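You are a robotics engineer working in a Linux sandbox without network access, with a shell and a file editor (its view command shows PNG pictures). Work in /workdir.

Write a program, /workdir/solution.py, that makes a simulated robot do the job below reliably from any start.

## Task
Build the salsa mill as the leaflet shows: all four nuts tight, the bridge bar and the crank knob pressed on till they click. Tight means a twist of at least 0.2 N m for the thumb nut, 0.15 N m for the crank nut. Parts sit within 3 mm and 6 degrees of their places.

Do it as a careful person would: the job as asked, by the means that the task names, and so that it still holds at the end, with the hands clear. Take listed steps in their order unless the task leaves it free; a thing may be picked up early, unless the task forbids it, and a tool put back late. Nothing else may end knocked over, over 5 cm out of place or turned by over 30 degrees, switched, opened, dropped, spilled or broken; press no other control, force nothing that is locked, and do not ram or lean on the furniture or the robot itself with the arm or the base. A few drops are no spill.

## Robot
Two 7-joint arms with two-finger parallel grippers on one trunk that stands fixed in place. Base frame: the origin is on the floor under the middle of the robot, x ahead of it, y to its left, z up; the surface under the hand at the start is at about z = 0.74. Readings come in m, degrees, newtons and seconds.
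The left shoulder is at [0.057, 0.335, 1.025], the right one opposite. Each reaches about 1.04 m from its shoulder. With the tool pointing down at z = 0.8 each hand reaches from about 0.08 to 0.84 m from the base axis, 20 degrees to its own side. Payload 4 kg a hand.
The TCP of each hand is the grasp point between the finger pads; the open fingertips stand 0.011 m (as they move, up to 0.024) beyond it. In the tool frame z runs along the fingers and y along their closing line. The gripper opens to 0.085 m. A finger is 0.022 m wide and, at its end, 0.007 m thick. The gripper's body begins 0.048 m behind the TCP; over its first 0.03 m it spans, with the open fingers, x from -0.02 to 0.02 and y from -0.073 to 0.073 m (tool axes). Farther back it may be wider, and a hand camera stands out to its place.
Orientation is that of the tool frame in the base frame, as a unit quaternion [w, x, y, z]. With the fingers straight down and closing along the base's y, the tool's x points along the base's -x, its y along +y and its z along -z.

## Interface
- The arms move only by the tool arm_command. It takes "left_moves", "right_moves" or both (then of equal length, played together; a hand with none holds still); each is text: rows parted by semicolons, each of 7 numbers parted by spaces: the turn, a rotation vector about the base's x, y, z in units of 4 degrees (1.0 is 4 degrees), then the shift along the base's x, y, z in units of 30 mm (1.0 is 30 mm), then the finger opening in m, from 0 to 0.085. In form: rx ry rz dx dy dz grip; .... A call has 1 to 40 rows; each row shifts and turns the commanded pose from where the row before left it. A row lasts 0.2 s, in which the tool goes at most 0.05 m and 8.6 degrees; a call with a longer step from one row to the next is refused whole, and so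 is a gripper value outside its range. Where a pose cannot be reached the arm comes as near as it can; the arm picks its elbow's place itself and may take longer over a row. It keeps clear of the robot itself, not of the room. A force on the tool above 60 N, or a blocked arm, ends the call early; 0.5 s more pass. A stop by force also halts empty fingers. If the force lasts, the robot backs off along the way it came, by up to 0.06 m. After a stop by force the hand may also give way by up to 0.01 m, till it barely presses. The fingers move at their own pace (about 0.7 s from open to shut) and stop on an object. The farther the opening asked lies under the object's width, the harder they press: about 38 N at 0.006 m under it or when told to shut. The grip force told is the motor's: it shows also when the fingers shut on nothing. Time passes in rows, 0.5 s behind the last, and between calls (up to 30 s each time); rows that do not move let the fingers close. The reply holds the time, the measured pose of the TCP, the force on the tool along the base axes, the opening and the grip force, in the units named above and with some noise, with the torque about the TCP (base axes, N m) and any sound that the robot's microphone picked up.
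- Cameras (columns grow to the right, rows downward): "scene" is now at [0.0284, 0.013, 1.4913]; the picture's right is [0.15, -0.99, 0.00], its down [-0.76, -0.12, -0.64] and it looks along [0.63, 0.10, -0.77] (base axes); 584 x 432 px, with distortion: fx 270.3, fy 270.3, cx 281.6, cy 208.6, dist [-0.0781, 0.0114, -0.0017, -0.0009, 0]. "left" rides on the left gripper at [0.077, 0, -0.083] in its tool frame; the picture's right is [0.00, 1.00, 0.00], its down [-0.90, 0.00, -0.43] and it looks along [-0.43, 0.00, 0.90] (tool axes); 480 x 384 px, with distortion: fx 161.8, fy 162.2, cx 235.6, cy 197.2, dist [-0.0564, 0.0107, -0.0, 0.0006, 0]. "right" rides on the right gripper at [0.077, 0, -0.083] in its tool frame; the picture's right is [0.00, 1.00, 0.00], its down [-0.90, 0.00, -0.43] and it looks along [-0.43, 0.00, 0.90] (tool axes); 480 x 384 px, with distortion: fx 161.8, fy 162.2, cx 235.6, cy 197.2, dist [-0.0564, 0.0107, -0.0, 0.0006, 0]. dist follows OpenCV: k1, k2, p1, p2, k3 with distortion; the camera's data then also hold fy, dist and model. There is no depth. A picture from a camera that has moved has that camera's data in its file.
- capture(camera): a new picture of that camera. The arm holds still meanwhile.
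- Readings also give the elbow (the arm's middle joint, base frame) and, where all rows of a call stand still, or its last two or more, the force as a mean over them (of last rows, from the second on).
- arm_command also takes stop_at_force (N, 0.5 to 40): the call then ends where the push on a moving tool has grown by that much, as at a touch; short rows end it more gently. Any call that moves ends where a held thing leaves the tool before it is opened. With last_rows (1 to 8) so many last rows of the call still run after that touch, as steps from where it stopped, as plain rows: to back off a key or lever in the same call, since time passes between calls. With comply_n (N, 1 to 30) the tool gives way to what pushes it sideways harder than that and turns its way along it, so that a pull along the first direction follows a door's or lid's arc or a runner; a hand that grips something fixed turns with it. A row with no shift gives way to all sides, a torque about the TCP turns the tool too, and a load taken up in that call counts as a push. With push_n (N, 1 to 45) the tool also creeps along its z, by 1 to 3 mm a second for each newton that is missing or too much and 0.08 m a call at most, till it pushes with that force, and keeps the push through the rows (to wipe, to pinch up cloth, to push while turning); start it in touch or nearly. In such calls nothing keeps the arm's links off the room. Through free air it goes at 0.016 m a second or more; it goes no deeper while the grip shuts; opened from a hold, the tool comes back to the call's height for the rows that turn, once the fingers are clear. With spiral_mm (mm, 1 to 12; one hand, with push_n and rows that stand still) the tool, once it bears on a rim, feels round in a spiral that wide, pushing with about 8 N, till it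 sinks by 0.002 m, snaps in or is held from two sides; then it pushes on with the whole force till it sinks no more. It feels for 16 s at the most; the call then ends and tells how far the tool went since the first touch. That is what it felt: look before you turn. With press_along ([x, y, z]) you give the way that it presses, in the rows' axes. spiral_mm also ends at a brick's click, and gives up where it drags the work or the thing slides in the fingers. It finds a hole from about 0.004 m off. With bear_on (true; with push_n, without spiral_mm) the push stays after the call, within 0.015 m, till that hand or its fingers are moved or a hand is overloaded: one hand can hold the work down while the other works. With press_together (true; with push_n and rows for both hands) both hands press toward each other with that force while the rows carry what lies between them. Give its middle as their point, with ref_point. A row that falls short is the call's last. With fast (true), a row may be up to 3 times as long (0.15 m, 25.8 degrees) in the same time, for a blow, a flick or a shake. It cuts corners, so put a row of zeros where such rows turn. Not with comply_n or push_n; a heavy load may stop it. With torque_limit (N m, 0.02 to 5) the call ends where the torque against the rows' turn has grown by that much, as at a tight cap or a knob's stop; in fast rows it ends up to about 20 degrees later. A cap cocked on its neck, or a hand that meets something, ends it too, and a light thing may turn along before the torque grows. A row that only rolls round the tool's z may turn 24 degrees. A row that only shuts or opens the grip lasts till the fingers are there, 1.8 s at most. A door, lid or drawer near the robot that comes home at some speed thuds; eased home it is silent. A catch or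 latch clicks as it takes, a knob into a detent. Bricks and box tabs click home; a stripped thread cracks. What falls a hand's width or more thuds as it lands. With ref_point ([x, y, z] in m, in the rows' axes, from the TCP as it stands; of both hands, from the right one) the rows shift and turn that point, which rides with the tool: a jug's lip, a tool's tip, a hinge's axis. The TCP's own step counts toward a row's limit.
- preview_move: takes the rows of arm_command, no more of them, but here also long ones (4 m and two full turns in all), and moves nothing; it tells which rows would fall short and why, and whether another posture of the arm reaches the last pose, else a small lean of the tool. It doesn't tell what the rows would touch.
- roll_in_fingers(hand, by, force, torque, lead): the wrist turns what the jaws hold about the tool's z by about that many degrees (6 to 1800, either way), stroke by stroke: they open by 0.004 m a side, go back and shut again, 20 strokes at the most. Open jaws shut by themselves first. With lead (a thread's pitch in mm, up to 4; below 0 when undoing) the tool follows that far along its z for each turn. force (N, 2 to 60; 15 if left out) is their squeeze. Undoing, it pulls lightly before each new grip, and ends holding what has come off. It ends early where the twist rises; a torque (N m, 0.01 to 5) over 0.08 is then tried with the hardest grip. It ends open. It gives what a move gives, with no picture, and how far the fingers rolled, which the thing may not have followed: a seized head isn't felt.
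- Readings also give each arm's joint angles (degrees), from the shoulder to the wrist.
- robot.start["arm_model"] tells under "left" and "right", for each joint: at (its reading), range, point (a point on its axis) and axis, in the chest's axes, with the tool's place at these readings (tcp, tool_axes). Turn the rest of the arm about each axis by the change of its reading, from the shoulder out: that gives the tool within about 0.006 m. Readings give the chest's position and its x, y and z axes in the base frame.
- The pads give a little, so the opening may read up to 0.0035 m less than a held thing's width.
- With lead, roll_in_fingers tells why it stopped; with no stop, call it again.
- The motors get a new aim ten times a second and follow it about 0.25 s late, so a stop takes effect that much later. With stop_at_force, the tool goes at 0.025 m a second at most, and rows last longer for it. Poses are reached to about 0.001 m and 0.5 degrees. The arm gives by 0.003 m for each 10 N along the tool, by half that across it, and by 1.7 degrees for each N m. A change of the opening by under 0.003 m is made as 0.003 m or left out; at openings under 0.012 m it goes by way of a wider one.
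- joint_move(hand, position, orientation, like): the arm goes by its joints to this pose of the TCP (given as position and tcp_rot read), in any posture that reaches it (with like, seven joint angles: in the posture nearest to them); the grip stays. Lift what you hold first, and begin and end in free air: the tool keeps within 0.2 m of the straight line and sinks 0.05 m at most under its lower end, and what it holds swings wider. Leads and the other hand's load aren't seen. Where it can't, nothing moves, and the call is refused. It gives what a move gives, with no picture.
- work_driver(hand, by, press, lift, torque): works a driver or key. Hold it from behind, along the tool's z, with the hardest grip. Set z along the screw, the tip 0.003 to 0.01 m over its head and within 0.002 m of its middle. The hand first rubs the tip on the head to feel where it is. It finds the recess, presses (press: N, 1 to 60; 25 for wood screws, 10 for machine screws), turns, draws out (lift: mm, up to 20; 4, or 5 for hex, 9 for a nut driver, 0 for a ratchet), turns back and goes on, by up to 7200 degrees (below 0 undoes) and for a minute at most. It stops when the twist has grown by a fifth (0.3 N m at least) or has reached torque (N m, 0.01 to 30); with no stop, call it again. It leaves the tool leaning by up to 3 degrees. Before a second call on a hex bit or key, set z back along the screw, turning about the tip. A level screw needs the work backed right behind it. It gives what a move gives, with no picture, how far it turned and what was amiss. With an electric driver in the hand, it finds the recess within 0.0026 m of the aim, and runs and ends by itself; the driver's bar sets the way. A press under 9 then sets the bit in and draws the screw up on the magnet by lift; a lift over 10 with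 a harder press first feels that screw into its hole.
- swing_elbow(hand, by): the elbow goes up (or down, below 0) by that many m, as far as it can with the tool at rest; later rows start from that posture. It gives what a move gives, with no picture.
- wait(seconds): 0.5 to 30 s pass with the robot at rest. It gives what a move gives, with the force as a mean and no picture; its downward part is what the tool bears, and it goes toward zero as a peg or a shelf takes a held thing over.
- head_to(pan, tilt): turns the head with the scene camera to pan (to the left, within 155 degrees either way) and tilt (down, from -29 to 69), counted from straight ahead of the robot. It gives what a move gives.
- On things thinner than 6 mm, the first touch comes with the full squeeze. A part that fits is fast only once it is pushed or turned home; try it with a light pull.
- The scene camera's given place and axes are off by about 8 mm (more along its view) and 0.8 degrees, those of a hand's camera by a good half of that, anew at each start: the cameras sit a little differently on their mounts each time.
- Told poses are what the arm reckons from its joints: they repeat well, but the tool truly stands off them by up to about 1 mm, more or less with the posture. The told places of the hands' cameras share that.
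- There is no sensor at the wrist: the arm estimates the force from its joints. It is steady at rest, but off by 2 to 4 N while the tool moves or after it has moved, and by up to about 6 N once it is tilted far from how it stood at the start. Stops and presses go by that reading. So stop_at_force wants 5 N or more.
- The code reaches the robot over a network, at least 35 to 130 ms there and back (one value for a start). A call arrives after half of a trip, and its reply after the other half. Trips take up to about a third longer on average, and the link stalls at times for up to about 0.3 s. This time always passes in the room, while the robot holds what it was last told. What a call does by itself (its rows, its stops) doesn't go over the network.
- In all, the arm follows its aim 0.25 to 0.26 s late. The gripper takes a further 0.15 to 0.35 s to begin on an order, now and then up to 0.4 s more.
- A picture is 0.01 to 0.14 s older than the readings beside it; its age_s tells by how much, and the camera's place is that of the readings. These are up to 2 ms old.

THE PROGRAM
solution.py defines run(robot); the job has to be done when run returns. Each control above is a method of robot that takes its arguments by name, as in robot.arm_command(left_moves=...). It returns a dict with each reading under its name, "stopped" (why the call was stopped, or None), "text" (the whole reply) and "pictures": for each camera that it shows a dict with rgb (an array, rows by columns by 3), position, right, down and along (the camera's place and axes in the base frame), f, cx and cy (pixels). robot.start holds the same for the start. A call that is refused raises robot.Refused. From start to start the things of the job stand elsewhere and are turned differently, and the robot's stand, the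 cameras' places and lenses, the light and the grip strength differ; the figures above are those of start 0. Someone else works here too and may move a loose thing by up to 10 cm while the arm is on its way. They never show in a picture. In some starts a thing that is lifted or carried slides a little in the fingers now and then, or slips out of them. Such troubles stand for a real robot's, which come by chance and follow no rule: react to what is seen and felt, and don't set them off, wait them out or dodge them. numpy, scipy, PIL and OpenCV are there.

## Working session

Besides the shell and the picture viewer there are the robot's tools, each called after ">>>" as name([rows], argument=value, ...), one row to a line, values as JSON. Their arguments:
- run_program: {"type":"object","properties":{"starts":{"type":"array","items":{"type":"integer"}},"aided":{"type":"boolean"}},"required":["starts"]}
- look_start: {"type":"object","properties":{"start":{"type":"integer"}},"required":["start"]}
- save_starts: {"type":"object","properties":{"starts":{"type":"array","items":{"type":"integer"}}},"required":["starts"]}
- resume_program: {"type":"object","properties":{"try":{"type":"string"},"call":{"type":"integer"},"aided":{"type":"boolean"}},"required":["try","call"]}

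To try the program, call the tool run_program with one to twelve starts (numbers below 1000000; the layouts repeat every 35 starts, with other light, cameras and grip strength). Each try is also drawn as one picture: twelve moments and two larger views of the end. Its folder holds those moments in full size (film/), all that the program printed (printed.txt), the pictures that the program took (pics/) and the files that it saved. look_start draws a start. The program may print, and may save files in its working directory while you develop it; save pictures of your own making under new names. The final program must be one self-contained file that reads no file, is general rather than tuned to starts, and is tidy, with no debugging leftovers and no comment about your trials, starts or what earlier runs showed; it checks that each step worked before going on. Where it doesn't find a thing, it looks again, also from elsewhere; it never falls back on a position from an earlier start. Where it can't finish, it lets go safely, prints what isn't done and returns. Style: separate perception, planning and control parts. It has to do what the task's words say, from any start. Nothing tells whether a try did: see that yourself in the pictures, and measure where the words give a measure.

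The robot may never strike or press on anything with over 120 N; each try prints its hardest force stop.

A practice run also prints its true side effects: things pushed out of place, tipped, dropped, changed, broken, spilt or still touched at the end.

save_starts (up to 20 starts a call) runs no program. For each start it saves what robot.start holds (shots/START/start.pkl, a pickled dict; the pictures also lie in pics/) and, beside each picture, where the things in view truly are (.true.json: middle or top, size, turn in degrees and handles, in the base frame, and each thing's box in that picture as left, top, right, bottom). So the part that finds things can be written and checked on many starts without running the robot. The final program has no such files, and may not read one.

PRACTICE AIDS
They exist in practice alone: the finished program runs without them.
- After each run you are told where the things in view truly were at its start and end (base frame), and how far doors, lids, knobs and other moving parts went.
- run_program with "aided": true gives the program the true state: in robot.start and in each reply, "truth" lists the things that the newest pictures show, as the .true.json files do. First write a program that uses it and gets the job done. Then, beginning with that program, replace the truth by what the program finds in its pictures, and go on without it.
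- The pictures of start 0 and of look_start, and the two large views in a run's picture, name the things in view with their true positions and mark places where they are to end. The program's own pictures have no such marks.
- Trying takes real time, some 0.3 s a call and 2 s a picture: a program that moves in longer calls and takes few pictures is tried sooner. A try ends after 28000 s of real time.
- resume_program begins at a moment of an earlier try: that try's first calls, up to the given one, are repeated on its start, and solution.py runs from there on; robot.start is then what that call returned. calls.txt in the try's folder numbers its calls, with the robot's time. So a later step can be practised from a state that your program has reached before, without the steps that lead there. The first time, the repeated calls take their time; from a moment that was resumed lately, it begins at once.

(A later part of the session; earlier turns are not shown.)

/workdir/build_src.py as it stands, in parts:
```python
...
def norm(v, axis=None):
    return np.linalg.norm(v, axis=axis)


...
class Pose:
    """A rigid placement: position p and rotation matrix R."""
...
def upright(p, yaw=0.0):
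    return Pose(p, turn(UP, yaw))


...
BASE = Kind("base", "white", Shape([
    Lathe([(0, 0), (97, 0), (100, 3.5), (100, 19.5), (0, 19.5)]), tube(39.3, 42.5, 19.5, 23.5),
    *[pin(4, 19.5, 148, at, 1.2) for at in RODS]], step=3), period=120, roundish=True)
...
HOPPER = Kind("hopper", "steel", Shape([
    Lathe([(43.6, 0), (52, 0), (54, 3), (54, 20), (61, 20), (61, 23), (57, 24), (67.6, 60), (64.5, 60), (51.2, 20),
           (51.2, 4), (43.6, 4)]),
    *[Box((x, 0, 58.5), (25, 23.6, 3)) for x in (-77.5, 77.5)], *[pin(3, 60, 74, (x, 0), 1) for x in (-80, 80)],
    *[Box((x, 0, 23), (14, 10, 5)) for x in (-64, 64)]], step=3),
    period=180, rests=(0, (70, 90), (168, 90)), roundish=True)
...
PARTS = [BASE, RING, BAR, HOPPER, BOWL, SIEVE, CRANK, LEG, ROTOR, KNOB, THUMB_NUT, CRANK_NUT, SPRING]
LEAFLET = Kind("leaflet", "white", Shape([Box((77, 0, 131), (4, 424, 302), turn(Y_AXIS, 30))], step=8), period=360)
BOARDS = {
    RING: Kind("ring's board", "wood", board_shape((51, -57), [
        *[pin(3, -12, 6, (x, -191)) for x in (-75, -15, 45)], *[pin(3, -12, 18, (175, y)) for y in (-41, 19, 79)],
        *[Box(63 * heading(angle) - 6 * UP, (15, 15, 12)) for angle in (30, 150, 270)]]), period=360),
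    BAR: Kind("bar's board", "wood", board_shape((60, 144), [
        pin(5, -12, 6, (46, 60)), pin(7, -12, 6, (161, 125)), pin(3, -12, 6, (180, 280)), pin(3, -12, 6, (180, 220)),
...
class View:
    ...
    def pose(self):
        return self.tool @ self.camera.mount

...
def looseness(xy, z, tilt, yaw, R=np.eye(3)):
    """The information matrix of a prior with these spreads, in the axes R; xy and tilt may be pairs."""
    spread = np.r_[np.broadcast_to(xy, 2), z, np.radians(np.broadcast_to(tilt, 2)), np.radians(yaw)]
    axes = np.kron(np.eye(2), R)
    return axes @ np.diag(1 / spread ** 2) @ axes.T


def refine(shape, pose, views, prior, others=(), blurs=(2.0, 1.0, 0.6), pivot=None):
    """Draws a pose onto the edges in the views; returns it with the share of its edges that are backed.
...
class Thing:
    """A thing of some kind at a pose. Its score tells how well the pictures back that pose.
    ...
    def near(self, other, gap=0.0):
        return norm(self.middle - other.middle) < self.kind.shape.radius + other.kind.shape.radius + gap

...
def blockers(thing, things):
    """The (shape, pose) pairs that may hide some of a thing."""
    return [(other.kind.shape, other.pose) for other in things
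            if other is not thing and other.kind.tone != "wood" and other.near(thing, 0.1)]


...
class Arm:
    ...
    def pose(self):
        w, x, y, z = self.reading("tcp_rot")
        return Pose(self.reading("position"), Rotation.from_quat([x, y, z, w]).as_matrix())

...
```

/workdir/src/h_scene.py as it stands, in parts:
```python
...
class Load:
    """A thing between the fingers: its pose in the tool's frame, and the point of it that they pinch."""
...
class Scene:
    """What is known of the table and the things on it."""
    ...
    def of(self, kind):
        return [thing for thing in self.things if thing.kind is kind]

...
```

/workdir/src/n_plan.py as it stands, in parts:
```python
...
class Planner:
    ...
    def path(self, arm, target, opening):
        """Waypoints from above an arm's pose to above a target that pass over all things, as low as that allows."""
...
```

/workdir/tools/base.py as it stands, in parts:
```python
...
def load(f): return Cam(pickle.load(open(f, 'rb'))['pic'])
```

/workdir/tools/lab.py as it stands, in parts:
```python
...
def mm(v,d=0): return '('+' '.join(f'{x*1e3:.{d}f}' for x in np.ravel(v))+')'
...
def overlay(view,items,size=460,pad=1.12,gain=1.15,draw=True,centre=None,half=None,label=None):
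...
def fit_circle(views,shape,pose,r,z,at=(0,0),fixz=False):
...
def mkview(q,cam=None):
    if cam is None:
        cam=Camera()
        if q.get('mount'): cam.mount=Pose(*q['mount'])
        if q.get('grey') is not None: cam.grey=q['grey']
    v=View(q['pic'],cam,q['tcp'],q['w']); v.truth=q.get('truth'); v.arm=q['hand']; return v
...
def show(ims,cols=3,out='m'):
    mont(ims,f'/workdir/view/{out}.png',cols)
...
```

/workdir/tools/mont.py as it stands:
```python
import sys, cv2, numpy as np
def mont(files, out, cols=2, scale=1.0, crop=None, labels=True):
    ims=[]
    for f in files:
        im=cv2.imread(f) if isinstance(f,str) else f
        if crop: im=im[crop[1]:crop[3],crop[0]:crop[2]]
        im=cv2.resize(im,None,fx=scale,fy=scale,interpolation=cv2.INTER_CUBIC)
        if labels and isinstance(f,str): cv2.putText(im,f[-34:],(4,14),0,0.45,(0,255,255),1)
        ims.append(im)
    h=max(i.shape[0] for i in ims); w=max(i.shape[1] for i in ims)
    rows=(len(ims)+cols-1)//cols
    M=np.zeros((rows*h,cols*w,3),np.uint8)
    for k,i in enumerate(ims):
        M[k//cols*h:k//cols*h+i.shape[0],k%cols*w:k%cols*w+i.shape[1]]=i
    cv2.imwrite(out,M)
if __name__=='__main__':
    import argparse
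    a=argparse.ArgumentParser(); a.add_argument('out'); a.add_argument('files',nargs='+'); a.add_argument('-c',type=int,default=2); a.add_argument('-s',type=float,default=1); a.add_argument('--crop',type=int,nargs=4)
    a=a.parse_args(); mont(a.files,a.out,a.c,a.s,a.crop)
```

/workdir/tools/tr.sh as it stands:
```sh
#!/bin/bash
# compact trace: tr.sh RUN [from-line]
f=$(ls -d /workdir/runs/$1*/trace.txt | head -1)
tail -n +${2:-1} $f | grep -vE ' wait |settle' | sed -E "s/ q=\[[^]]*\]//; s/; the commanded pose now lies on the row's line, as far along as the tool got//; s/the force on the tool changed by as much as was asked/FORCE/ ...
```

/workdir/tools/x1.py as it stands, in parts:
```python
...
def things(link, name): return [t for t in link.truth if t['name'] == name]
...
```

>>> run_program(starts=[3,2])

```text
start 3: the program ran to its end; ended at 2510 s after 1025 calls; force stops 0; side effects: none; picture: runs/016_start3/film.png
truly, at the start (base frame, m): mill base middle [0.588, 0.007, 0.814], turned -95.0 degrees; catch bowl middle [0.508, 0.251, 0.781], turned -95.0 degrees; mill leg middle [0.739, 0.195, 0.802], turned -95.0 degrees; mill leg middle [0.679, 0.201, 0.802], turned -95.0 degrees; mill leg middle [0.619, 0.206, 0.802], turned -95.0 degrees; carrier ring middle [0.686, 0.376, 0.772], turned -95.0 degrees; hopper middle [0.538, -0.275, 0.789], turned 22.0 degrees; sieve disc middle [0.396, -0.008, 0.753], turned -71.0 degrees; paddle rotor middle [0.469, -0.429, 0.795], turned -3.0 degrees; coil spring middle [0.733, -0.283, 0.751], turned 63.0 degrees; crank arm middle [0.382, -0.387, 0.78], turned -92.0 degrees; thumb nut middle [0.524, 0.511, 0.748], turned -169.0 degrees; thumb nut middle [0.54, 0.402, 0.76], turned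 -60.0 degrees; thumb nut middle [0.35, 0.223, 0.748], turned -13.0 degrees; bridge bar middle [0.388, -0.233, 0.768], turned -92.0 degrees; crank nut middle [0.714, -0.472, 0.748], turned 135.0 degrees
truly, at the end (base frame, m): mill base middle [0.574, 0.016, 0.814], turned -88.0 degrees; catch bowl middle [0.573, 0.015, 0.789], turned -124.0 degrees; mill leg middle [0.654, 0.019, 0.81], turned -118.0 degrees; mill leg middle [0.537, -0.055, 0.81], turned -118.0 degrees; mill leg middle [0.53, 0.084, 0.81], turned -117.0 degrees; carrier ring middle [0.586, 0.017, 0.868], turned -88.0 degrees; hopper middle [0.574, 0.014, 0.885], turned 92.0 degrees; sieve disc middle [0.572, 0.013, 0.865], turned -70.0 degrees; paddle rotor middle [0.597, -0.313, 0.795], turned -149.0 degrees; coil spring middle [0.733, -0.283, 0.751], turned 63.0 degrees; crank arm middle [0.382, -0.387, 0.78], turned -92.0 degrees; thumb nut middle [0.654, 0.019, 0.876], turned 169.0 degrees; thumb nut middle [0.536, -0.054, 0.876], turned -141.0 degrees; thumb nut middle [0.531, 0.084, 0.876], turned -58.0 degrees; bridge bar middle [0.388, -0.233, 0.768], turned -92.0 degrees; crank nut middle [0.714, -0.472, 0.748], turned 135.0 degrees
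While trying to put the sieve in its place: the sieve is no longer where it was.
While trying to put the rotor in its place: the rotor cannot be set down the way it lies in the fingers.
While trying to put the rotor in its place: the base is not to be seen.
While trying to put the rotor in its place: the base is not to be seen.
While trying to put the rotor in its place: the base is not to be seen.
While trying to put the rotor in its place: the rotor cannot be set down the way it lies in the fingers.
While trying to put the rotor in its place: the base is not to be seen.
While trying to put the rotor in its place: the base is not to be seen.
While trying to put the rotor in its place: the base is not to be seen.
While trying to put the rotor in its place: the rotor cannot be set down the way it lies in the fingers.
While trying to put the rotor in its place: the rotor cannot be set down the way it lies in the fingers.
While trying to put the rotor in its place: the base is not to be seen.
Not done: could not put the rotor in its place; the leaflet's later steps are left undone.

start 2: the program ran to its end; ended at 1942 s after 855 calls; force stops 0; side effects: none; picture: runs/016_start2/film.png
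truly, at the start (base frame, m): mill base middle [0.442, 0.092, 0.814], turned 84.0 degrees; catch bowl middle [0.399, 0.36, 0.781], turned -91.0 degrees; mill leg middle [0.685, 0.277, 0.802], turned -98.0 degrees; mill leg middle [0.626, 0.285, 0.802], turned -98.0 degrees; mill leg middle [0.566, 0.293, 0.802], turned -98.0 degrees; carrier ring middle [0.641, 0.46, 0.772], turned -98.0 degrees; hopper middle [0.647, -0.035, 0.785], turned 96.0 degrees; sieve disc middle [0.46, -0.374, 0.763], turned 93.0 degrees; paddle rotor middle [0.542, -0.255, 0.795], turned -176.0 degrees; coil spring middle [0.734, -0.315, 0.751], turned -171.0 degrees; crank arm middle [0.385, -0.301, 0.78], turned -91.0 degrees; thumb nut middle [0.358, 0.523, 0.748], turned 93.0 degrees; thumb nut middle [0.546, 0.593, 0.748], turned 131.0 degrees; thumb nut middle [0.505, 0.444, 0.76], turned 129.0 degrees; bridge bar middle [0.389, -0.147, 0.768], turned -91.0 degrees; crank nut middle [0.495, -0.1, 0.76], turned 122.0 degrees
truly, at the end (base frame, m): mill base middle [0.443, 0.091, 0.814], turned 83.0 degrees; catch bowl middle [0.443, 0.091, 0.789], turned -128.0 degrees; mill leg middle [0.474, 0.017, 0.81], turned -126.0 degrees; mill leg middle [0.363, 0.1, 0.81], turned -127.0 degrees; carrier ring middle [0.431, 0.092, 0.868], turned 83.0 degrees; hopper middle [0.441, 0.091, 0.885], turned 83.0 degrees; sieve disc middle [0.44, 0.09, 0.865], turned 177.0 degrees; paddle rotor middle [0.439, 0.09, 0.898], turned -89.0 degrees; coil spring middle [0.589, -0.462, 0.751], turned -158.0 degrees; crank arm middle [0.385, -0.301, 0.78], turned -91.0 degrees; thumb nut middle [0.474, 0.018, 0.876], turned 6.0 degrees; thumb nut middle [0.49, 0.156, 0.876], turned 58.0 degrees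; thumb nut middle [0.363, 0.101, 0.876], turned 46.0 degrees; bridge bar middle [0.389, -0.147, 0.768], turned -91.0 degrees; crank nut middle [0.495, -0.1, 0.76], turned 122.0 degrees; crank knob middle [0.712, -0.405, 0.753], turned -108.0 degrees
Not done: could not put the spring in its place; the leaflet's later steps are left undone.
```

```bash
cd /workdir; grep -E "^==|roll|push" runs/016_start3/trace.txt | grep -v "  mill" | sed -E "s/ q=\[[^]]*\]//" | cut -c1-200 | sed -n '18,175p'
```

```text
== #66 [119/25] find base 1 [(0.7, '(588 8 814)', 0)] 1
== #67 [126/27] drag right 0.9 (-30 10 0)
== #71 [134/27] still there base 0.68 (-0.3 -0.6 -1.3) 0.3
== #89 [166/28] find base 1 [(0.54, '(571 15 814)', 2)] 1
== #96 [176/28] find bowl 1 [(0.62, '(508 252 781)', 0)] 1
== #96 [176/28] inspected bowl (508 252 752) off (-65.0 236.1 -7.1) 0.0 69.99
== #96 [178/30] plan bowl left seat 0.3 lean [0, 2] open (19)
== #100 [183/30] still there bowl 0.63 (0.0 -0.2 -0.0) 0.3
== #107 [193/30] in hand bowl 0.56 6 (0.1 0.2 -0.6) [ 0.1 -0.3  0.3]
== #111 [203/31] in hand bowl 0.54 24 (0.1 0.1 -0.4) [ 0.3  0.1 -0.4]
== #114 [209/31] lowered False (0.7 0.4 0.3)
== #116 [211/31] in hand bowl 0.55 24 (-0.1 -0.1 0.1) [ 0.7 -0.3 -0.1]
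== #116 [211/31] before release (-0.5 -0.1 1.3) 1.3
== #124 [223/31] sits bowl 0.55 (0.7 -0.9 1.0) 1.6 [(0.55, '(1 -1 1)'), (0.55, '(1 -1 1)'), (0.25, '(-1 1 26)')]
== #124 [223/31] inspected bowl (574 14 760) off (0.7 -0.9 1.0) 0.9 0.48
== #131 [233/31] find leg 1 [(0.66, '(619 206 803)', 0)] 1
== #131 [233/32] inspected leg (619 206 753) off (86.2 121.2 -6.4) 0.0 42.55
== #131 [233/32] plan leg left seat 0.2 lean [0, 1] open (36)
== #135 [238/32] still there leg 0.63 (-0.3 -0.8 -0.5) 0.3
== #142 [248/32] in hand leg 0.58 6 (0.1 -0.4 -0.5) [ 0.1 -0.5  0. ]
== #145 [253/33] in hand leg 0.62 6 (-0.0 0.1 0.3) [-0.7  1.   0. ]
== #148 [266/33] lowered False (1.1 0.2 -0.1)
== #150 [268/33] in hand leg 0.68 6 (-0.4 0.0 -0.4) [ 0.4 -0.8 -0. ]
== #150 [268/33] before release (-0.2 -1.0 -0.5) 1.0
== #159 [278/33] sits leg 0.76 (-0.0 -0.2 1.2) 0.7 [(0.77, '(-0 -0 1)'), (0.76, '(-0 -0 2)'), (0.57, '(0 -0 22)')]
== #159 [278/33] inspected leg (531 83 761) off (-0.0 -0.2 1.2) 0.2 0.36
== #165 [285/33] find leg 1 [(0.66, '(679 200 803)', 0)] 1
== #165 [285/33] inspected leg (679 200 753) off (142.5 255.7 -5.8) 0.0 83.65
== #165 [285/34] plan leg left seat 0.3 lean [15, 15] open (36)
== #170 [291/34] still there leg 0.49 (-0.4 0.5 -0.3) 0.3
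== #177 [298/34] in hand leg 0.69 6 (-0.4 0.5 -1.2) [-0.6 -0.5 -0. ]
== #180 [303/34] in hand leg 0.74 6 (-0.0 0.3 -1.0) [-0.2  0.2 -0. ]
== #183 [317/34] lowered False (-0.2 1.1 -0.4)
== #185 [319/34] in hand leg 0.68 6 (0.4 0.6 0.1) [-0.4  0.6 -0. ]
== #185 [319/34] before release (0.7 0.4 -0.3) 0.9
== #195 [334/35] sits leg 0.8 (0.8 -0.3 1.9) 0.1 [(0.8, '(1 -0 2)'), (0.76, '(0 -1 5)'), (0.66, '(1 -1 18)')]
== #195 [334/35] inspected leg (537 -55 760) off (0.8 -0.3 1.9) 0.2 0.61
== #202 [346/35] find leg 1 [(0.6, '(739 196 803)', 0)] 1
== #202 [346/35] inspected leg (739 196 753) off (84.4 177.6 -5.9) 0.0 56.21
== #202 [347/35] plan leg left seat 0.3 lean [15, 15] open (36)
== #206 [350/35] still there leg 0.58 (0.0 -0.5 -0.0) 0.2
== #213 [358/36] in hand leg 0.57 6 (0.1 -0.1 -0.5) [ 0.2  0.9 -0. ]
== #216 [362/36] in hand leg 0.61 6 (-0.4 -0.4 -0.5) [-0.3 -1.2 -0. ]
== #219 [377/36] lowered False (-0.2 -0.7 0.4)
== #221 [379/36] in hand leg 0.53 24 (-0.5 -0.2 0.4) [ 0.2  0.8 -0. ]
== #221 [379/36] before release (0.5 -1.4 0.8) 0.9
== #230 [392/36] sits leg 0.67 (0.2 -0.9 1.2) 0.5 [(0.67, '(0 -1 2)'), (0.67, '(1 -1 5)'), (0.57, '(2 0 17)')]
== #230 [392/36] inspected leg (654 18 761) off (0.2 -0.9 1.2) 0.5 0.44
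== #237 [400/37] find ring 1 [(0.63, '(685 376 773)', 0)] 1
== #237 [400/37] inspected ring (675 377 765) off (101.2 361.0 -94.7) 0.0 110.5
== #237 [403/39] plan ring left seat 0.5 lean [0, 0] open (30)
== #241 [407/39] still there ring 0.64 (0.2 -0.6 -0.0) 0.1
== #248 [415/39] in hand ring 0.62 6 (-0.1 -0.2 -0.2) [ 0.  -0.  -0.2]
== #251 [420/40] in hand ring 0.6 6 (-0.3 0.1 0.6) [-0.3  0.3  0.2]
== #254 [425/40] lowered False (0.6 -0.2 1.1)
== #256 [428/40] in hand ring 0.58 6 (0.0 -0.1 0.1) [-0.  0.  0.]
== #256 [428/40] before release (0.7 -0.4 1.4) 0.4
== #264 [439/40] sits ring 0.65 (0.5 -0.0 1.0) 0.4 [(0.65, '(1 -0 1)'), (0.64, '(1 -0 1)'), (0.27, '(1 1 18)')]
== #264 [439/40] inspected ring (574 16 861) off (0.5 -0.0 1.0) 0.1 0.33
== #271 [448/40] find thumb nut 1 [(0.66, '(350 223 748)', 0)] 1
== #271 [448/40] inspected thumb nut (350 223 740) off (-181.7 139.6 -136.1) 0.0 76.15
== #271 [448/41] plan thumb nut left seat 0.8 lean [0, 0] open (39)
== #275 [452/41] still there thumb nut 0.7 (-0.1 -0.7 -0.5) 0.4
== #282 [460/41] in hand thumb nut 0.84 6 (-0.5 -0.3 0.3) [-0.2  2.   0. ]
== #285 [466/41] in hand thumb nut 0.8 6 (0.2 0.2 0.1) [-0.4  2.8  0. ]
== #288 [474/41] lowered False (-0.3 0.2 0.3)
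== #290 [478/41] in hand thumb nut 0.64 6 (0.1 -0.1 0.1) [-0.2  0.1 -0. ]
== #290 [478/41] before release (-0.4 0.1 0.4) 0.4
== #298 [490/42] sits thumb nut 0.79 (0.0 -0.1 -0.3) 2.2 [(0.79, '(0 -0 -0)'), (0.38, '(-1 -1 11)'), (0.26, '(1 1 23)')]
== #298 [490/42] inspected thumb nut (532 84 876) off (0.0 -0.1 -0.3) 2.1 0.29
#306 t=623 l roll1 by=720 lead=1.25 torq=0.3 p=(532.0 83.7 896.0) F=[0.2, -0.9, 0.3] Tz=-0.13 w=38.5 ['fingers rolled: 720.0', 'strokes: 5']
#308 t=679 l roll1 by=720 lead=1.25 torq=0.3 p=(531.4 83.6 895.2) F=[0.4, 0.6, 0.4] Tz=-0.13 w=38.5 ['fingers rolled: 720.0', 'strokes: 5']
#310 t=735 l roll1 by=720 lead=1.25 torq=0.3 p=(531.9 83.7 896.0) F=[1.2, -0.6, -0.4] Tz=-0.24 w=38.9 ['fingers rolled: 720.0', 'strokes: 5']
#312 t=756 l roll1 by=720 lead=1.25 torq=0.3 p=(531.3 83.9 898.0) F=[2.0, 0.0, 1.5] Tz=-0.06 w=39.2 ['fingers rolled: 37.0', 'strokes: 2', 'stopped: the twist at the wrist rose to the torque asked for
== #320 [796/42] nut 0.74 (-0.3 0.6 -0.3)
== #327 [805/43] find thumb nut 1 [(0.67, '(540 403 760)', 0)] 1
== #327 [805/43] inspected thumb nut (540 403 752) off (4.4 457.3 -123.2) 0.0 135.33
== #327 [805/43] plan thumb nut left seat 0.4 lean [0, 0] open (39)
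== #331 [808/43] still there thumb nut 0.69 (-0.1 -0.3 -0.8) 0.3
== #338 [817/43] in hand thumb nut 0.73 6 (-0.5 -0.5 -0.2) [ 0.2  2.7 -0. ]
== #341 [825/44] in hand thumb nut 0.75 6 (-0.0 0.4 -0.3) [ 1.  -2.5  0. ]
== #344 [830/44] lowered True (0.0 -0.5 12.3)
#345 t=813 l arm_3 push=10 spir=3.0 pres=[0, 0, -1] p=(535.1 -54.2 903.5) F=[1.1, 1.1, 0.8] Tz=-0.07 w=25.9 ['the left tool went since the first touch: [-0.0022, 0.0024, -0.013]', 'stopped in row 3 (l
== #345 [846/44] spiral (-2.3 2.0 -0.8)
== #347 [850/44] in hand thumb nut 0.75 6 (-0.3 0.1 -0.5) [-1.2 -2.3 -0. ]
== #347 [850/44] before release (-2.8 2.2 -1.3) 2.1
== #356 [866/44] sits thumb nut 0.79 (0.3 -0.4 -0.7) 1.0 [(0.79, '(0 -0 -1)'), (0.46, '(-0 -1 10)'), (0.27, '(1 0 23)')]
== #356 [866/44] inspected thumb nut (536 -55 874) off (0.3 -0.4 -0.7) 1.1 0.26
#364 t=895 r roll1 by=720 lead=1.25 torq=0.3 p=(536.1 -54.9 895.5) F=[1.1, 0.5, 1.5] Tz=-0.08 w=38.2 ['fingers rolled: 720.0', 'strokes: 5']
#366 t=951 r roll1 by=720 lead=1.25 torq=0.3 p=(535.7 -54.5 895.9) F=[0.9, 0.9, 1.3] Tz=0.15 w=38.2 ['fingers rolled: 720.0', 'strokes: 5']
#368 t=1008 r roll1 by=720 lead=1.25 torq=0.3 p=(535.6 -55.3 895.6) F=[1.7, 0.1, 1.7] Tz=0.16 w=38.2 ['fingers rolled: 720.0', 'strokes: 5']
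#370 t=1027 r roll1 by=720 lead=1.25 torq=0.3 p=(535.2 -54.7 898.3) F=[1.1, -0.5, 1.6] Tz=0.1 w=38.2 ['fingers rolled: 31.0', 'strokes: 2', 'stopped: the twist at the wrist rose to the torque asked fo
== #378 [1187/45] nut 0.75 (-0.1 -0.2 -0.5)
== #386 [1200/45] find thumb nut 1 [((0.67), '(524 511 748)', 0)] 1
== #386 [1200/45] inspected thumb nut (524 511 740) off (-129.1 493.3 -134.4) 0.0 150.68
== #386 [1201/46] plan thumb nut left seat 2.1 lean [30, 30] open (39)
== #390 [1208/46] still there thumb nut 0.7 (0.4 -1.0 -0.4) 0.9
== #397 [1218/47] in hand thumb nut 0.73 6 (0.5 -0.2 0.5) [-0.5  2.2  0. ]
== #400 [1228/47] in hand thumb nut 0.77 6 (0.2 -0.1 0.1) [ 0.6 -0.9  0. ]
== #403 [1236/47] lowered False (0.5 -0.2 1.1)
== #405 [1241/47] in hand thumb nut 0.8 6 (-0.2 -0.0 -0.2) [-0.8  1.8  0. ]
== #405 [1241/47] before release (0.3 0.1 0.8) 1.8
== #413 [1255/47] sits thumb nut 0.77 (0.2 -0.8 -0.6) 1.5 [(0.77, '(0 -1 -1)'), (0.41, '(2 1 9)'), (0.25, '(0 -3 19)')]
== #413 [1255/47] inspected thumb nut (654 18 875) off (0.2 -0.8 -0.6) 2.0 0.41
#421 t=1177 l roll1 by=720 lead=1.25 torq=0.3 p=(653.9 19.3 896.4) F=[1.4, 0.5, -0.9] Tz=-0.15 w=38.5 ['fingers rolled: 720.0', 'strokes: 6']
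#423 t=1237 l roll1 by=720 lead=1.25 torq=0.3 p=(654.3 18.8 897.6) F=[2.6, 1.1, -1.2] Tz=-0.09 w=38.9 ['fingers rolled: 720.0', 'strokes: 6']
#425 t=1298 l roll1 by=720 lead=1.25 torq=0.3 p=(653.7 19.0 895.2) F=[1.5, 0.1, 0.3] Tz=-0.09 w=38.9 ['fingers rolled: 720.0', 'strokes: 6']
#427 t=1312 l roll1 by=720 lead=1.25 torq=0.3 p=(653.7 19.0 898.6) F=[2.5, 0.2, 1.3] Tz=-0.23 w=38.9 ['fingers rolled: 2.0', 'strokes: 2', 'stopped: the twist at the wrist rose to the torque asked for
== #435 [1585/48] nut 0.7 (0.1 0.7 -0.5)
== #443 [1596/48] find hopper 1 [(0.78, '(538 -275 790)', 0)] 1
== #443 [1597/48] inspected hopper (538 -275 753) off (-35.6 -291.6 -96.7) 0.0 89.47
== #443 [1599/50] plan hopper right seat 0.6 lean [17, 17] open (19)
== #448 [1604/51] still there hopper 0.77 (-0.2 -0.5 -0.5) 0.4
== #455 [1612/51] in hand hopper 0.73 6 (-0.7 -1.9 2.0) [ 3.1 -0.3 -0.4]
== #459 [1620/51] in hand hopper 0.76 6 (0.3 -0.1 0.3) [0.2 0.2 0. ]
== #462 [1627/51] lowered False (0.6 0.4 -0.1)
== #464 [1631/51] in hand hopper 0.72 6 (0.0 -0.1 0.1) [-0.  -0.3 -0.1]
== #464 [1631/51] before release (1.0 -0.1 0.6) 0.0
== #474 [1650/52] sits hopper 0.34 (-1.4 -0.3 -2.0) 0.0 [(0.34, '(-1 -0 -2)'), (0.24, '(-3 -2 12)'), (0.24, '(-2 -1 19)')]
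== #474 [1650/52] find hopper 1 [(0.56, '(575 17 885)', 0)] 1
== #474 [1650/52] inspected hopper (575 17 848) off (2.4 -0.0 -0.9) 0.3 0.73
== #482 [1666/52] find sieve 1 [(0.86, '(396 -8 753)', 0)] 1
== #482 [1666/52] inspected sieve (396 -8 740) off (-178.6 -25.0 -111.1) 0.0 60.52
== #484 [1675/55] plan sieve left seat 0.4 lean [0, 0] open (29)
== #489 [1683/55] still there sieve 0.79 (0.4 -0.3 0.8) 0.2
== #496 [1693/55] in hand sieve 0.76 6 (0.2 -0.5 0.5) [-0.   0.3 -0. ]
== #501 [1705/55] in hand sieve 0.75 6 (0.1 0.1 -0.2) [ 0.  -0.4  0. ]
== #504 [1724/55] lowered False (0.6 0.3 -0.0)
== #506 [1731/56] in hand sieve 0.66 6 (-0.0 -0.1 0.8) [ 0.7 -4.5  0. ]
== #506 [1731/56] before release (-0.5 -0.7 3.1) 0.0
== #515 [1748/56] sits sieve 0.33 (-0.2 -0.4 -0.0) 0.0 [(0.44, '(-1 0 2)'), (0.43, '(-1 1 9)'), (0.37, '(0 0 19)')]
== #515 [1749/57] find sieve 7 [(0.75, '(573 13 866)', 0), (0.5, '(571 8 837)', 9)] 1
== #515 [1749/57] inspected sieve (573 13 853) off (3.7 3.2 -0.8) 5.2 1.45
== #515 [1752/60] plan sieve left seat 5.4 lean [43, 38] open (29)
== #520 [1762/60] still there sieve 0.21 (0.3 -0.9 0.2) 0.0
== #520 [1762/60] SETBACK the sieve is no longer where it was
== #527 [1773/61] sits sieve 0.36 (0.9 0.7 1.1) 0.0 [(0.39, '(1 1 5)'), (0.37, '(2 1 12)'), (0.34, '(3 -1 24)')]
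== #527 [1773/61] inspected sieve (570 11 855) off (0.9 0.7 1.1) 2.3 0.47
== #535 [1786/61] find rotor 1 [(0.71, '(469 -429 795)', 0)] 1
== #535 [1786/61] inspected rotor (469 -429 752) off (-100.7 -439.7 -106.0) 0.0 133.25
== #535 [1788/63] plan rotor right seat 3.0 lean [30, 38] open (26)
== #541 [1795/63] still there rotor 0.81 (-0.2 0.7 -0.3) 0.4
== #548 [1805/63] in hand rotor 0.7 6 (-0.3 -0.4 -0.5) [-0.  -0.2 -0.5]
== #552 [1815/64] in hand rotor 0.82 6 (-0.1 0.1 0.4) [0.1 0.5 0.9]
== #552 [1816/64] SETBACK the rotor cannot be set down the way it lies in the fingers
== #556 [1824/64] in hand rotor 0.78 6 (0.0 -0.1 -0.7) [-0.1 -0.2 -0.5]
== #559 [1828/64] lowered False (-0.0 0.6 -0.8)
== #561 [1830/64] in hand rotor 0.77 6 (0.0 -0.0 0.1) [ 0.  -0.1 -0. ]
== #561 [1830/64] before release (-0.4 0.3 -0.7) 0.4
== #570 [1844/64] find rotor 1 [(0.75, '(567 -247 795)', 0)] 1
== #570 [1844/64] inspected rotor (567 -247 752) off (-5.4 -258.8 -105.8) 0.0 79.9
== #570 [1847/68] plan rotor right seat 2.2 lean [30, 47] open (26)
== #575 [1855/68] still there rotor 0.72 (-0.8 0.7 -0.5) 0.2
== #582 [1865/68] in hand rotor 0.76 6 (-0.2 -0.4 0.3) [-0.3 -0.  -0.4]
== #585 [1872/68] in hand rotor 0.78 6 (-0.1 -0.2 0.1) [ 0.3  0.2 -0.6]
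== #594 [1898/74] find base 4 [(0.38, '(575 22 811)', 5), (0.37, '(573 21 812)', 4)] 0
== #594 [1898/74] SETBACK the base is not to be seen
== #598 [1913/74] in hand rotor 0.76 6 (0.1 -0.1 0.0) [-0.1 -0.3  0.5]
```

```bash
cd /workdir; grep -E "^== #(89|111|124|145|159|251|264|285|298|30[0-9]|341|356|459|474|501|515|527|552|585) " runs/016_start3/trace.txt | grep "  mill" | cut -c1-120; tools/tr.sh 016_start3 | grep -E "^#(6[7-9]|7[0-9]|8[0-9]|34[1-9]) " | cut -c1-250
```

```text
== #111 [203/31]   mill base 0.55 (0.3 -0.6 -0.3) 1.6 1.9
== #124 [223/31]   mill base 0.56 (-0.1 0.5 0.7) -0.7 1.5
== #145 [253/33]   mill base 0.78 (0.7 1.0 0.9) 2.6 1.2
== #159 [278/33]   mill base 0.73 (-0.4 -0.8 -0.8) -0.3 0.5
== #251 [420/40]   mill base 0.84 (0.1 -0.5 0.4) -0.1 0.2
== #264 [438/40]   mill base 0.86 (0.1 0.2 0.3) 0.3 0.1
== #285 [466/41]   mill base 0.85 (-0.1 -0.2 -0.2) -0.2 0.2
== #298 [490/42]   mill base 0.81 (-0.0 0.5 0.1) 0.0 0.1
== #302 [494/42]   mill base 0.86 (0.1 -0.4 0.2) 0.0 0.2
== #302 [494/42]   mill thumb nut 0.75 (0.3 0.2 -0.0) -0.0 1.8
== #341 [825/44]   mill base 0.8 (0.4 -0.2 -0.1) 0.9 0.2
== #356 [866/44]   mill base 0.84 (-0.5 -0.2 -0.4) -1.0 0.0
== #459 [1620/51]   mill base 0.92 (-0.2 -0.5 -1.5) 0.0 0.2
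== #459 [1620/51]   mill ring 0.75 (0.4 0.7 -0.1) 0.1 0.3
== #474 [1650/52]   mill base 0.82 (-0.1 0.5 0.6) -0.2 0.1
== #474 [1650/52]   mill ring 0.54 (-2.1 -0.1 -0.1) 0.2 1.0
== #501 [1705/55]   mill base 0.8 (-1.3 -1.1 -0.6) -0.1 0.1
== #501 [1705/55]   mill ring 0.2 (-0.4 -0.1 0.0) -0.3 1.4
== #501 [1705/55]   mill hopper 0.4 (-1.1 -2.5 -0.4) 0.6 0.4
== #515 [1748/56]   mill base 0.53 (-3.1 -1.2 -1.2) 0.9 0.3
== #515 [1748/56]   mill ring 0.14 (0.2 0.5 0.0) -0.5 2.8
== #515 [1748/56]   mill hopper 0.15 (-0.2 0.4 -0.0) 0.1 2.8
== #527 [1772/60]   mill base 0.19 (-2.8 1.2 -0.1) -0.4 1.3
== #527 [1772/60]   mill ring 0.17 (0.2 0.1 0.6) 0.5 1.8
== #527 [1772/60]   mill hopper 0.15 (-0.5 0.8 0.3) 0.1 2.3
== #552 [1815/64]   mill base 0.16 (-0.6 0.2 -0.4) -0.8 1.3
== #552 [1815/64]   mill ring 0.44 (1.2 1.1 -0.1) -0.5 3.4
== #552 [1815/64]   mill hopper 0.14 (-0.2 -0.4 -0.1) 0.7 7.8
== #552 [1816/64]   mill sieve 0.18 (-0.2 -0.5 -0.0) -0.0 7.9
== #585 [1872/68]   mill base 0.24 (2.1 -0.1 -0.7) -1.2 1.2
== #585 [1872/68]   mill ring 0.13 (0.1 0.2 -0.1) 0.4 9.0
== #585 [1872/68]   mill hopper 0.2 (-1.1 -0.1 -0.3) 0.1 7.8
== #585 [1872/69]   mill sieve 0.24 (-0.4 0.8 0.0) -0.1 8.1
#67 t=149 l arm_20  p=(359.4 449.9 1078.5) F=[1.6, -0.5, 0.6] Tz=-0.11 w=85.3 
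#68 t=155 r arm_24  p=(566.6 56.1 887.2) F=[0.4, -0.5, 0.8] Tz=-0.03 w=22.3 
#69 t=158 r arm_12 stop=15 p=(565.4 56.2 836.2) F=[0.3, -0.6, 1.5] Tz=-0.07 w=22.3 
#70 t=159 r wait1 seco=0.5 p=(565.4 56.3 836.5) F=[0.3, -0.6, 1.5] Tz=-0.07 w=22.3 
#71 pic r
#72 t=161 r arm_5 stop=12 p=(561.8 63.9 818.3) F=[-0.3, -0.6, 1.1] Tz=0.02 w=22.3 
#73 t=162 r arm_4 stop=12 p=(558.8 69.7 808.7) F=[-0.2, -0.4, 1.4] Tz=0.1 w=22.3 
#74 t=164 r arm_3 stop=12 p=(557.4 73.3 802.0) F=[0.6, 0.0, 1.2] Tz=0.13 w=22.3 
#75 t=165 r arm_1  p=(557.5 73.3 802.2) F=[0.9, 0.3, 1.0] Tz=0.08 w=7.6 
#76 t=167 r arm_8 stop=25 p=(533.9 78.0 801.1) F=[7.5, -6.8, 0.7] Tz=0.17 w=7.6 
#77 t=169 r arm_1  p=(533.8 78.0 801.1) F=[1.1, -0.8, 0.8] Tz=0.15 w=29.9 
#78 t=171 r arm_10 stop=20 p=(535.6 65.0 837.2) F=[0.1, -0.8, 1.6] Tz=-0.12 w=29.9 
#79 t=174 r arm_12 stop=20 p=(535.6 65.1 886.7) F=[0.1, -0.4, 1.0] Tz=-0.01 w=29.9 
#80 t=180 r arm_24  p=(359.3 -449.1 1079.7) F=[1.2, 0.2, 0.6] Tz=-0.07 w=29.9 
#81 t=185 l arm_20  p=(563.4 11.2 919.1) F=[0.4, 0.8, -1.1] Tz=0.11 w=85.3 
#82 t=186 l wait1 seco=0.5 p=(563.4 11.5 919.3) F=[0.4, 0.5, -0.9] Tz=0.1 w=85.3 
#83 pic l
#84 t=190 l arm_15  p=(523.8 37.7 911.2) F=[1.9, 1.0, 0.2] Tz=-0.1 w=85.3 
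#85 t=191 l wait1 seco=0.5 p=(523.8 37.7 911.1) F=[1.8, 1.0, 0.0] Tz=-0.09 w=85.3 
#86 pic l
#87 t=198 l arm_32  p=(524.0 38.0 909.9) F=[1.9, -1.1, 0.7] Tz=-0.06 w=85.3 
#88 t=199 l wait1 seco=0.5 p=(524.1 38.1 909.9) F=[1.7, -1.1, 0.5] Tz=-0.06 w=85.3 
#89 pic l
#341 pic l
#342 t=804 l arm_4 stop=12 p=(537.7 -56.3 927.7) F=[0.2, 1.4, 0.0] Tz=-0.14 w=25.9 
#343 t=805 l arm_3 stop=12 p=(537.3 -56.0 921.2) F=[1.6, 0.7, -0.2] Tz=-0.15 w=25.9 
#344 t=807 l arm_7 stop=10 p=(537.4 -56.7 916.6) F=[1.3, 1.3, 0.8] Tz=-0.09 w=25.9 ["stopped in row 5: FORCE"]
#345 t=813 l arm_3 push=10 spir=3.0 pres=[0, 0, -1] p=(535.1 -54.2 903.5) F=[1.1, 1.1, 0.8] Tz=-0.07 w=25.9 ['the left tool went since the first touch: [-0.0022, 0.0024, -0.013]', 'stopped in row 3: it sank and bears again, or is held from two sides;
#346 t=814 l wait1 seco=0.5 p=(535.1 -54.2 903.5) F=[0.8, 1.4, 0.9] Tz=-0.07 w=25.9 
#347 pic l
#348 t=816 l arm_1  p=(535.1 -54.3 903.5) F=[1.0, 1.7, 0.7] Tz=-0.06 w=34.9 
#349 t=818 l arm_10 stop=20 p=(535.1 -53.9 942.7) F=[1.7, 1.4, 0.1] Tz=-0.31 w=34.9 
```

```bash
cd /workdir; cat >> tools/lab.py <<'EOF'
ALL={k.name:k for k in PARTS+[LEAFLET]+list(BOARDS.values())}
def LS(run,n):
    """view + believed scene (+ load) at a picture"""
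    q=pickle.load(open(glob.glob(f'/workdir/runs/{run}*/v/{n:04d}.pkl')[0],'rb')); v=mkview(q); v.name=f'{run}:{n}'
    S=Scene(); S.low,S.high=q['bounds']; S.things=[Thing(ALL[a],Pose(p,R)) for a,p,R,h in q['things']]
    for t,(a,p,R,h) in zip(S.things,q['things']): t.host=None if h is None else S.things[h]
    L=None
    if q['load']:
        i,p,R,pin_,w=q['load']; L=Load.__new__(Load); L.thing,L.hold,L.pinched,L.width=S.things[i],Pose(p,R),pin_,w; L.thing.pose=v.tool@L.hold
    return v,S,L
EOF
cat > tools/ov.py <<'EOF'
import sys; sys.path.insert(0,'/workdir/tools')
from lab import *
import argparse
a=argparse.ArgumentParser(); a.add_argument('run'); a.add_argument('n',nargs='+',type=int); a.add_argument('-k',default='base'); a.add_argument('-c',type=int,default=3); a.add_argument('-s',type=int,default=460); a.add_argument('-p',type=float,default=1.12); a.add_argument('-r',action='store_true'); a.add_argument('-g',type=float,default=1.15)
a=a.parse_args()
if os.path.exists('/workdir/view/m.png'): os.remove('/workdir/view/m.png')
ims=[]
for n in a.n:
    v,S,L=LS(a.run,n)
    c=[t for t in S.things if t.kind.name==a.k] or S.things
    t=L.thing if L and L.thing in c else min(c,key=lambda t:norm(t.middle-v.tool.p))
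    items=[(t.kind.shape,t.pose)]+[(o.kind.shape,o.pose) for o in S.things if o is not t and o.near(t,0.02) and o.kind in PARTS]
    if a.r: ims.append(overlay(v,items,a.s,a.p,a.g,draw=False))
    ims.append(overlay(v,items,a.s,a.p,a.g))
show(ims,a.c)
EOF
grep -E "pic" runs/016_start3/trace.txt | awk '{print $1}' | tr '\n' ' ' | cut -c400-700; python3 tools/ov.py 016_start3 471 474 -k hopper -r -c 2 -s 560 -p 1.3
```

```text
5 #378 #383 #386 #390 #397 #400 #405 #410 #413 #417 #432 #435 #440 #443 #448 #455 #459 #464 #471 #474 #479 #482 #489 #496 #501 #506 #512 #515 #520 #524 #527 #532 #535 #541 #548 #552 #556 #561 #567 #570 #575 #582 #585 #588 #591 #594 #598 #603 #609 #612 #617 #624 #627 #630 #633 #636 #640 #645 #651 #654
```

View /workdir/view/m.png

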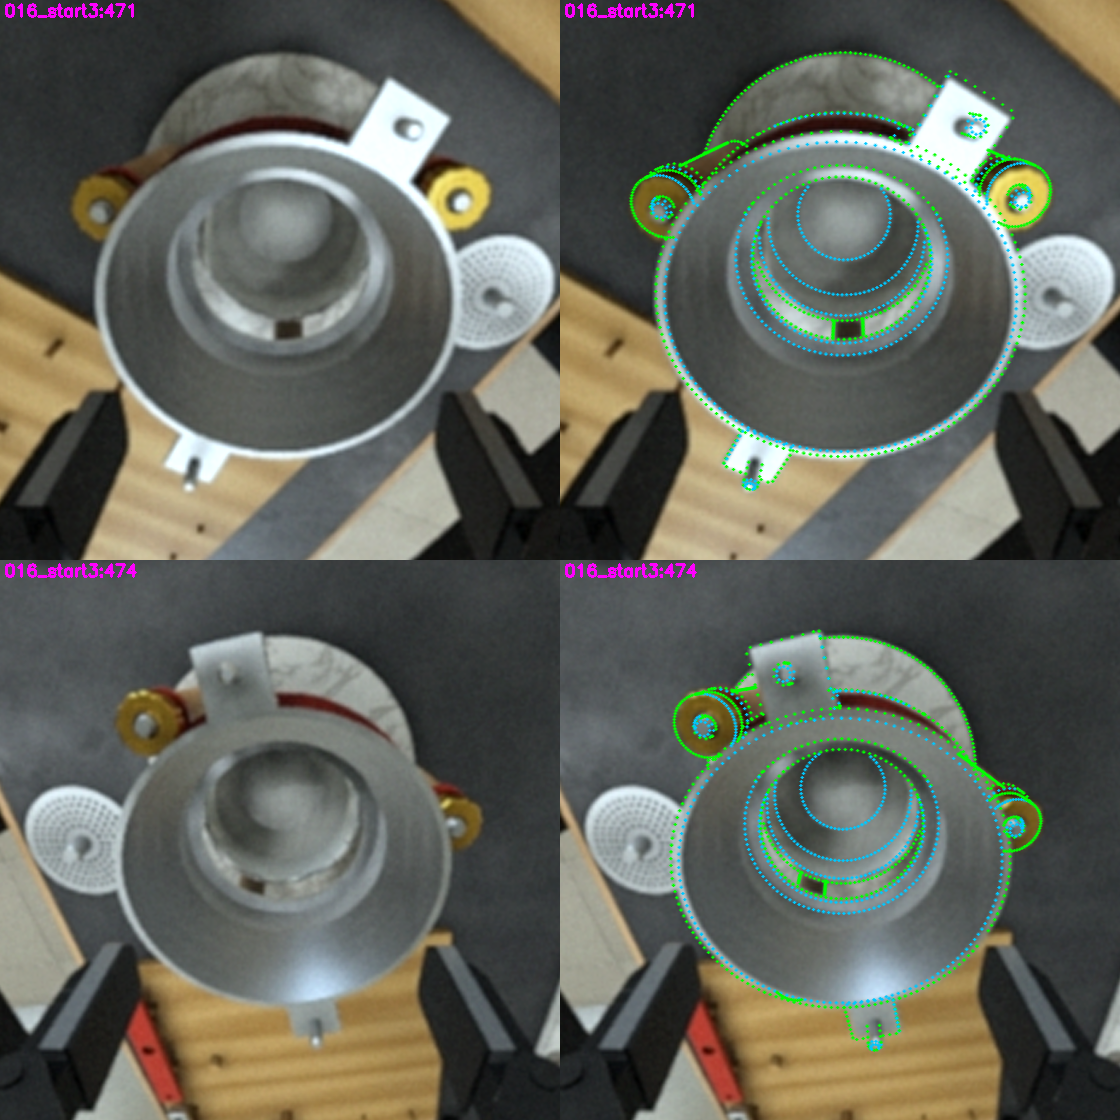

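```bash
cd /workdir; cat > /tmp/a.py <<'EOF'
import sys; sys.path.insert(0,'/workdir/tools')
from lab import *
for run,ns in (('016_start3',(471,474)),('016_start3',(440,443)),('016_start3',(512,515))):
    X=[LS(run,n) for n in ns]; S=X[-1][1]; V=[x[0] for x in X]; H=S.of(HOPPER)[0]
    print(run,ns,V[0].arm,'believed',mm(H.pose.p,1),H.pose.tilt,'mount',mm(V[0].camera.mount.p,1))
    for vs in ([V[0]],[V[1]],V):
        p,sc=refine(HOPPER.shape,upright(H.pose.p,H.pose.yaw),vs,looseness(.005,.005,.1,3),blockers(H,S.things),(4,3,2,1,.6)); print('  ',round(sc,2),mm(p.p,1),round(p.yaw,1))
    print([fit_circle(V,HOPPER.shape,p,r,z) for r,z in ((67.6,60),(64.5,60),(51.2,20),(43.6,4),(51.2,4))])
    B=S.of(BASE)[0]
    for vs in ([V[0]],[V[1]],V):
        p,sc=refine(BASE.shape,upright(B.pose.p,B.pose.yaw),vs,looseness(.005,.005,.1,3),blockers(B,S.things),(3,2,1,.6)); print('  base',round(sc,2),mm(p.p,1),round(p.yaw,1))
EOF
python3 /tmp/a.py; grep mount runs/016*/trace.txt
```

```text
016_start3 (471, 474) left believed (574.3 16.4 847.8) 0.4448387109269724 mount (80.1 2.0 -80.3)
   0.68 (574.8 16.4 849.5) 91.5
   0.59 (575.3 16.9 849.3) 91.5
   0.61 (575.0 16.7 849.2) 91.6
runs/016_start2/trace.txt:== #29 [38/2] mount left (1.17) 9
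runs/016_start2/trace.txt:== #57 [74/4] mount right (0.83) 9
runs/016_start3/trace.txt:== #28 [35/2] mount left (1.55) 9
runs/016_start3/trace.txt:== #56 [71/5] mount right (0.78) 9Traceback (most recent call last):
  File "/tmp/a.py", line 8, in <module>
    print([fit_circle(V,HOPPER.shape,p,r,z) for r,z in ((67.6,60),(64.5,60),(51.2,20),(43.6,4),(51.2,4))])
           ~~~~~~~~~~^^^^^^^^^^^^^^^^^^^^^^
  File "/workdir/tools/lab.py", line 38, in fit_circle
    o=pose.local(e.points)-[at[0]*MM,at[1]*MM,0]; o[:,2]=0; o=unit(o)@pose.R.T
                 ^^^^^^^^
AttributeError: 'Edges' object has no attribute 'points'
```

```bash
cd /workdir; cat > /tmp/a.py <<'EOF'
import sys; sys.path.insert(0,'/workdir/tools')
from lab import *
X=[LS('016_start3',n) for n in (471,474)]; S=X[-1][1]; V=[x[0] for x in X]; H=S.of(HOPPER)[0]
p,sc=refine(HOPPER.shape,upright(H.pose.p,H.pose.yaw),V,looseness(.005,.005,.1,3),blockers(H,S.things),(4,3,2,1,.6))
show([overlay(v,[(HOPPER.shape,p)],760,1.0) for v in V],2)
print(V[0].pose.p,V[1].pose.p)
EOF
rm -f view/m.png; python3 /tmp/a.py
```

```text
[ 0.6129 -0.0548  1.0489] [0.5899 0.0943 1.0463]
```

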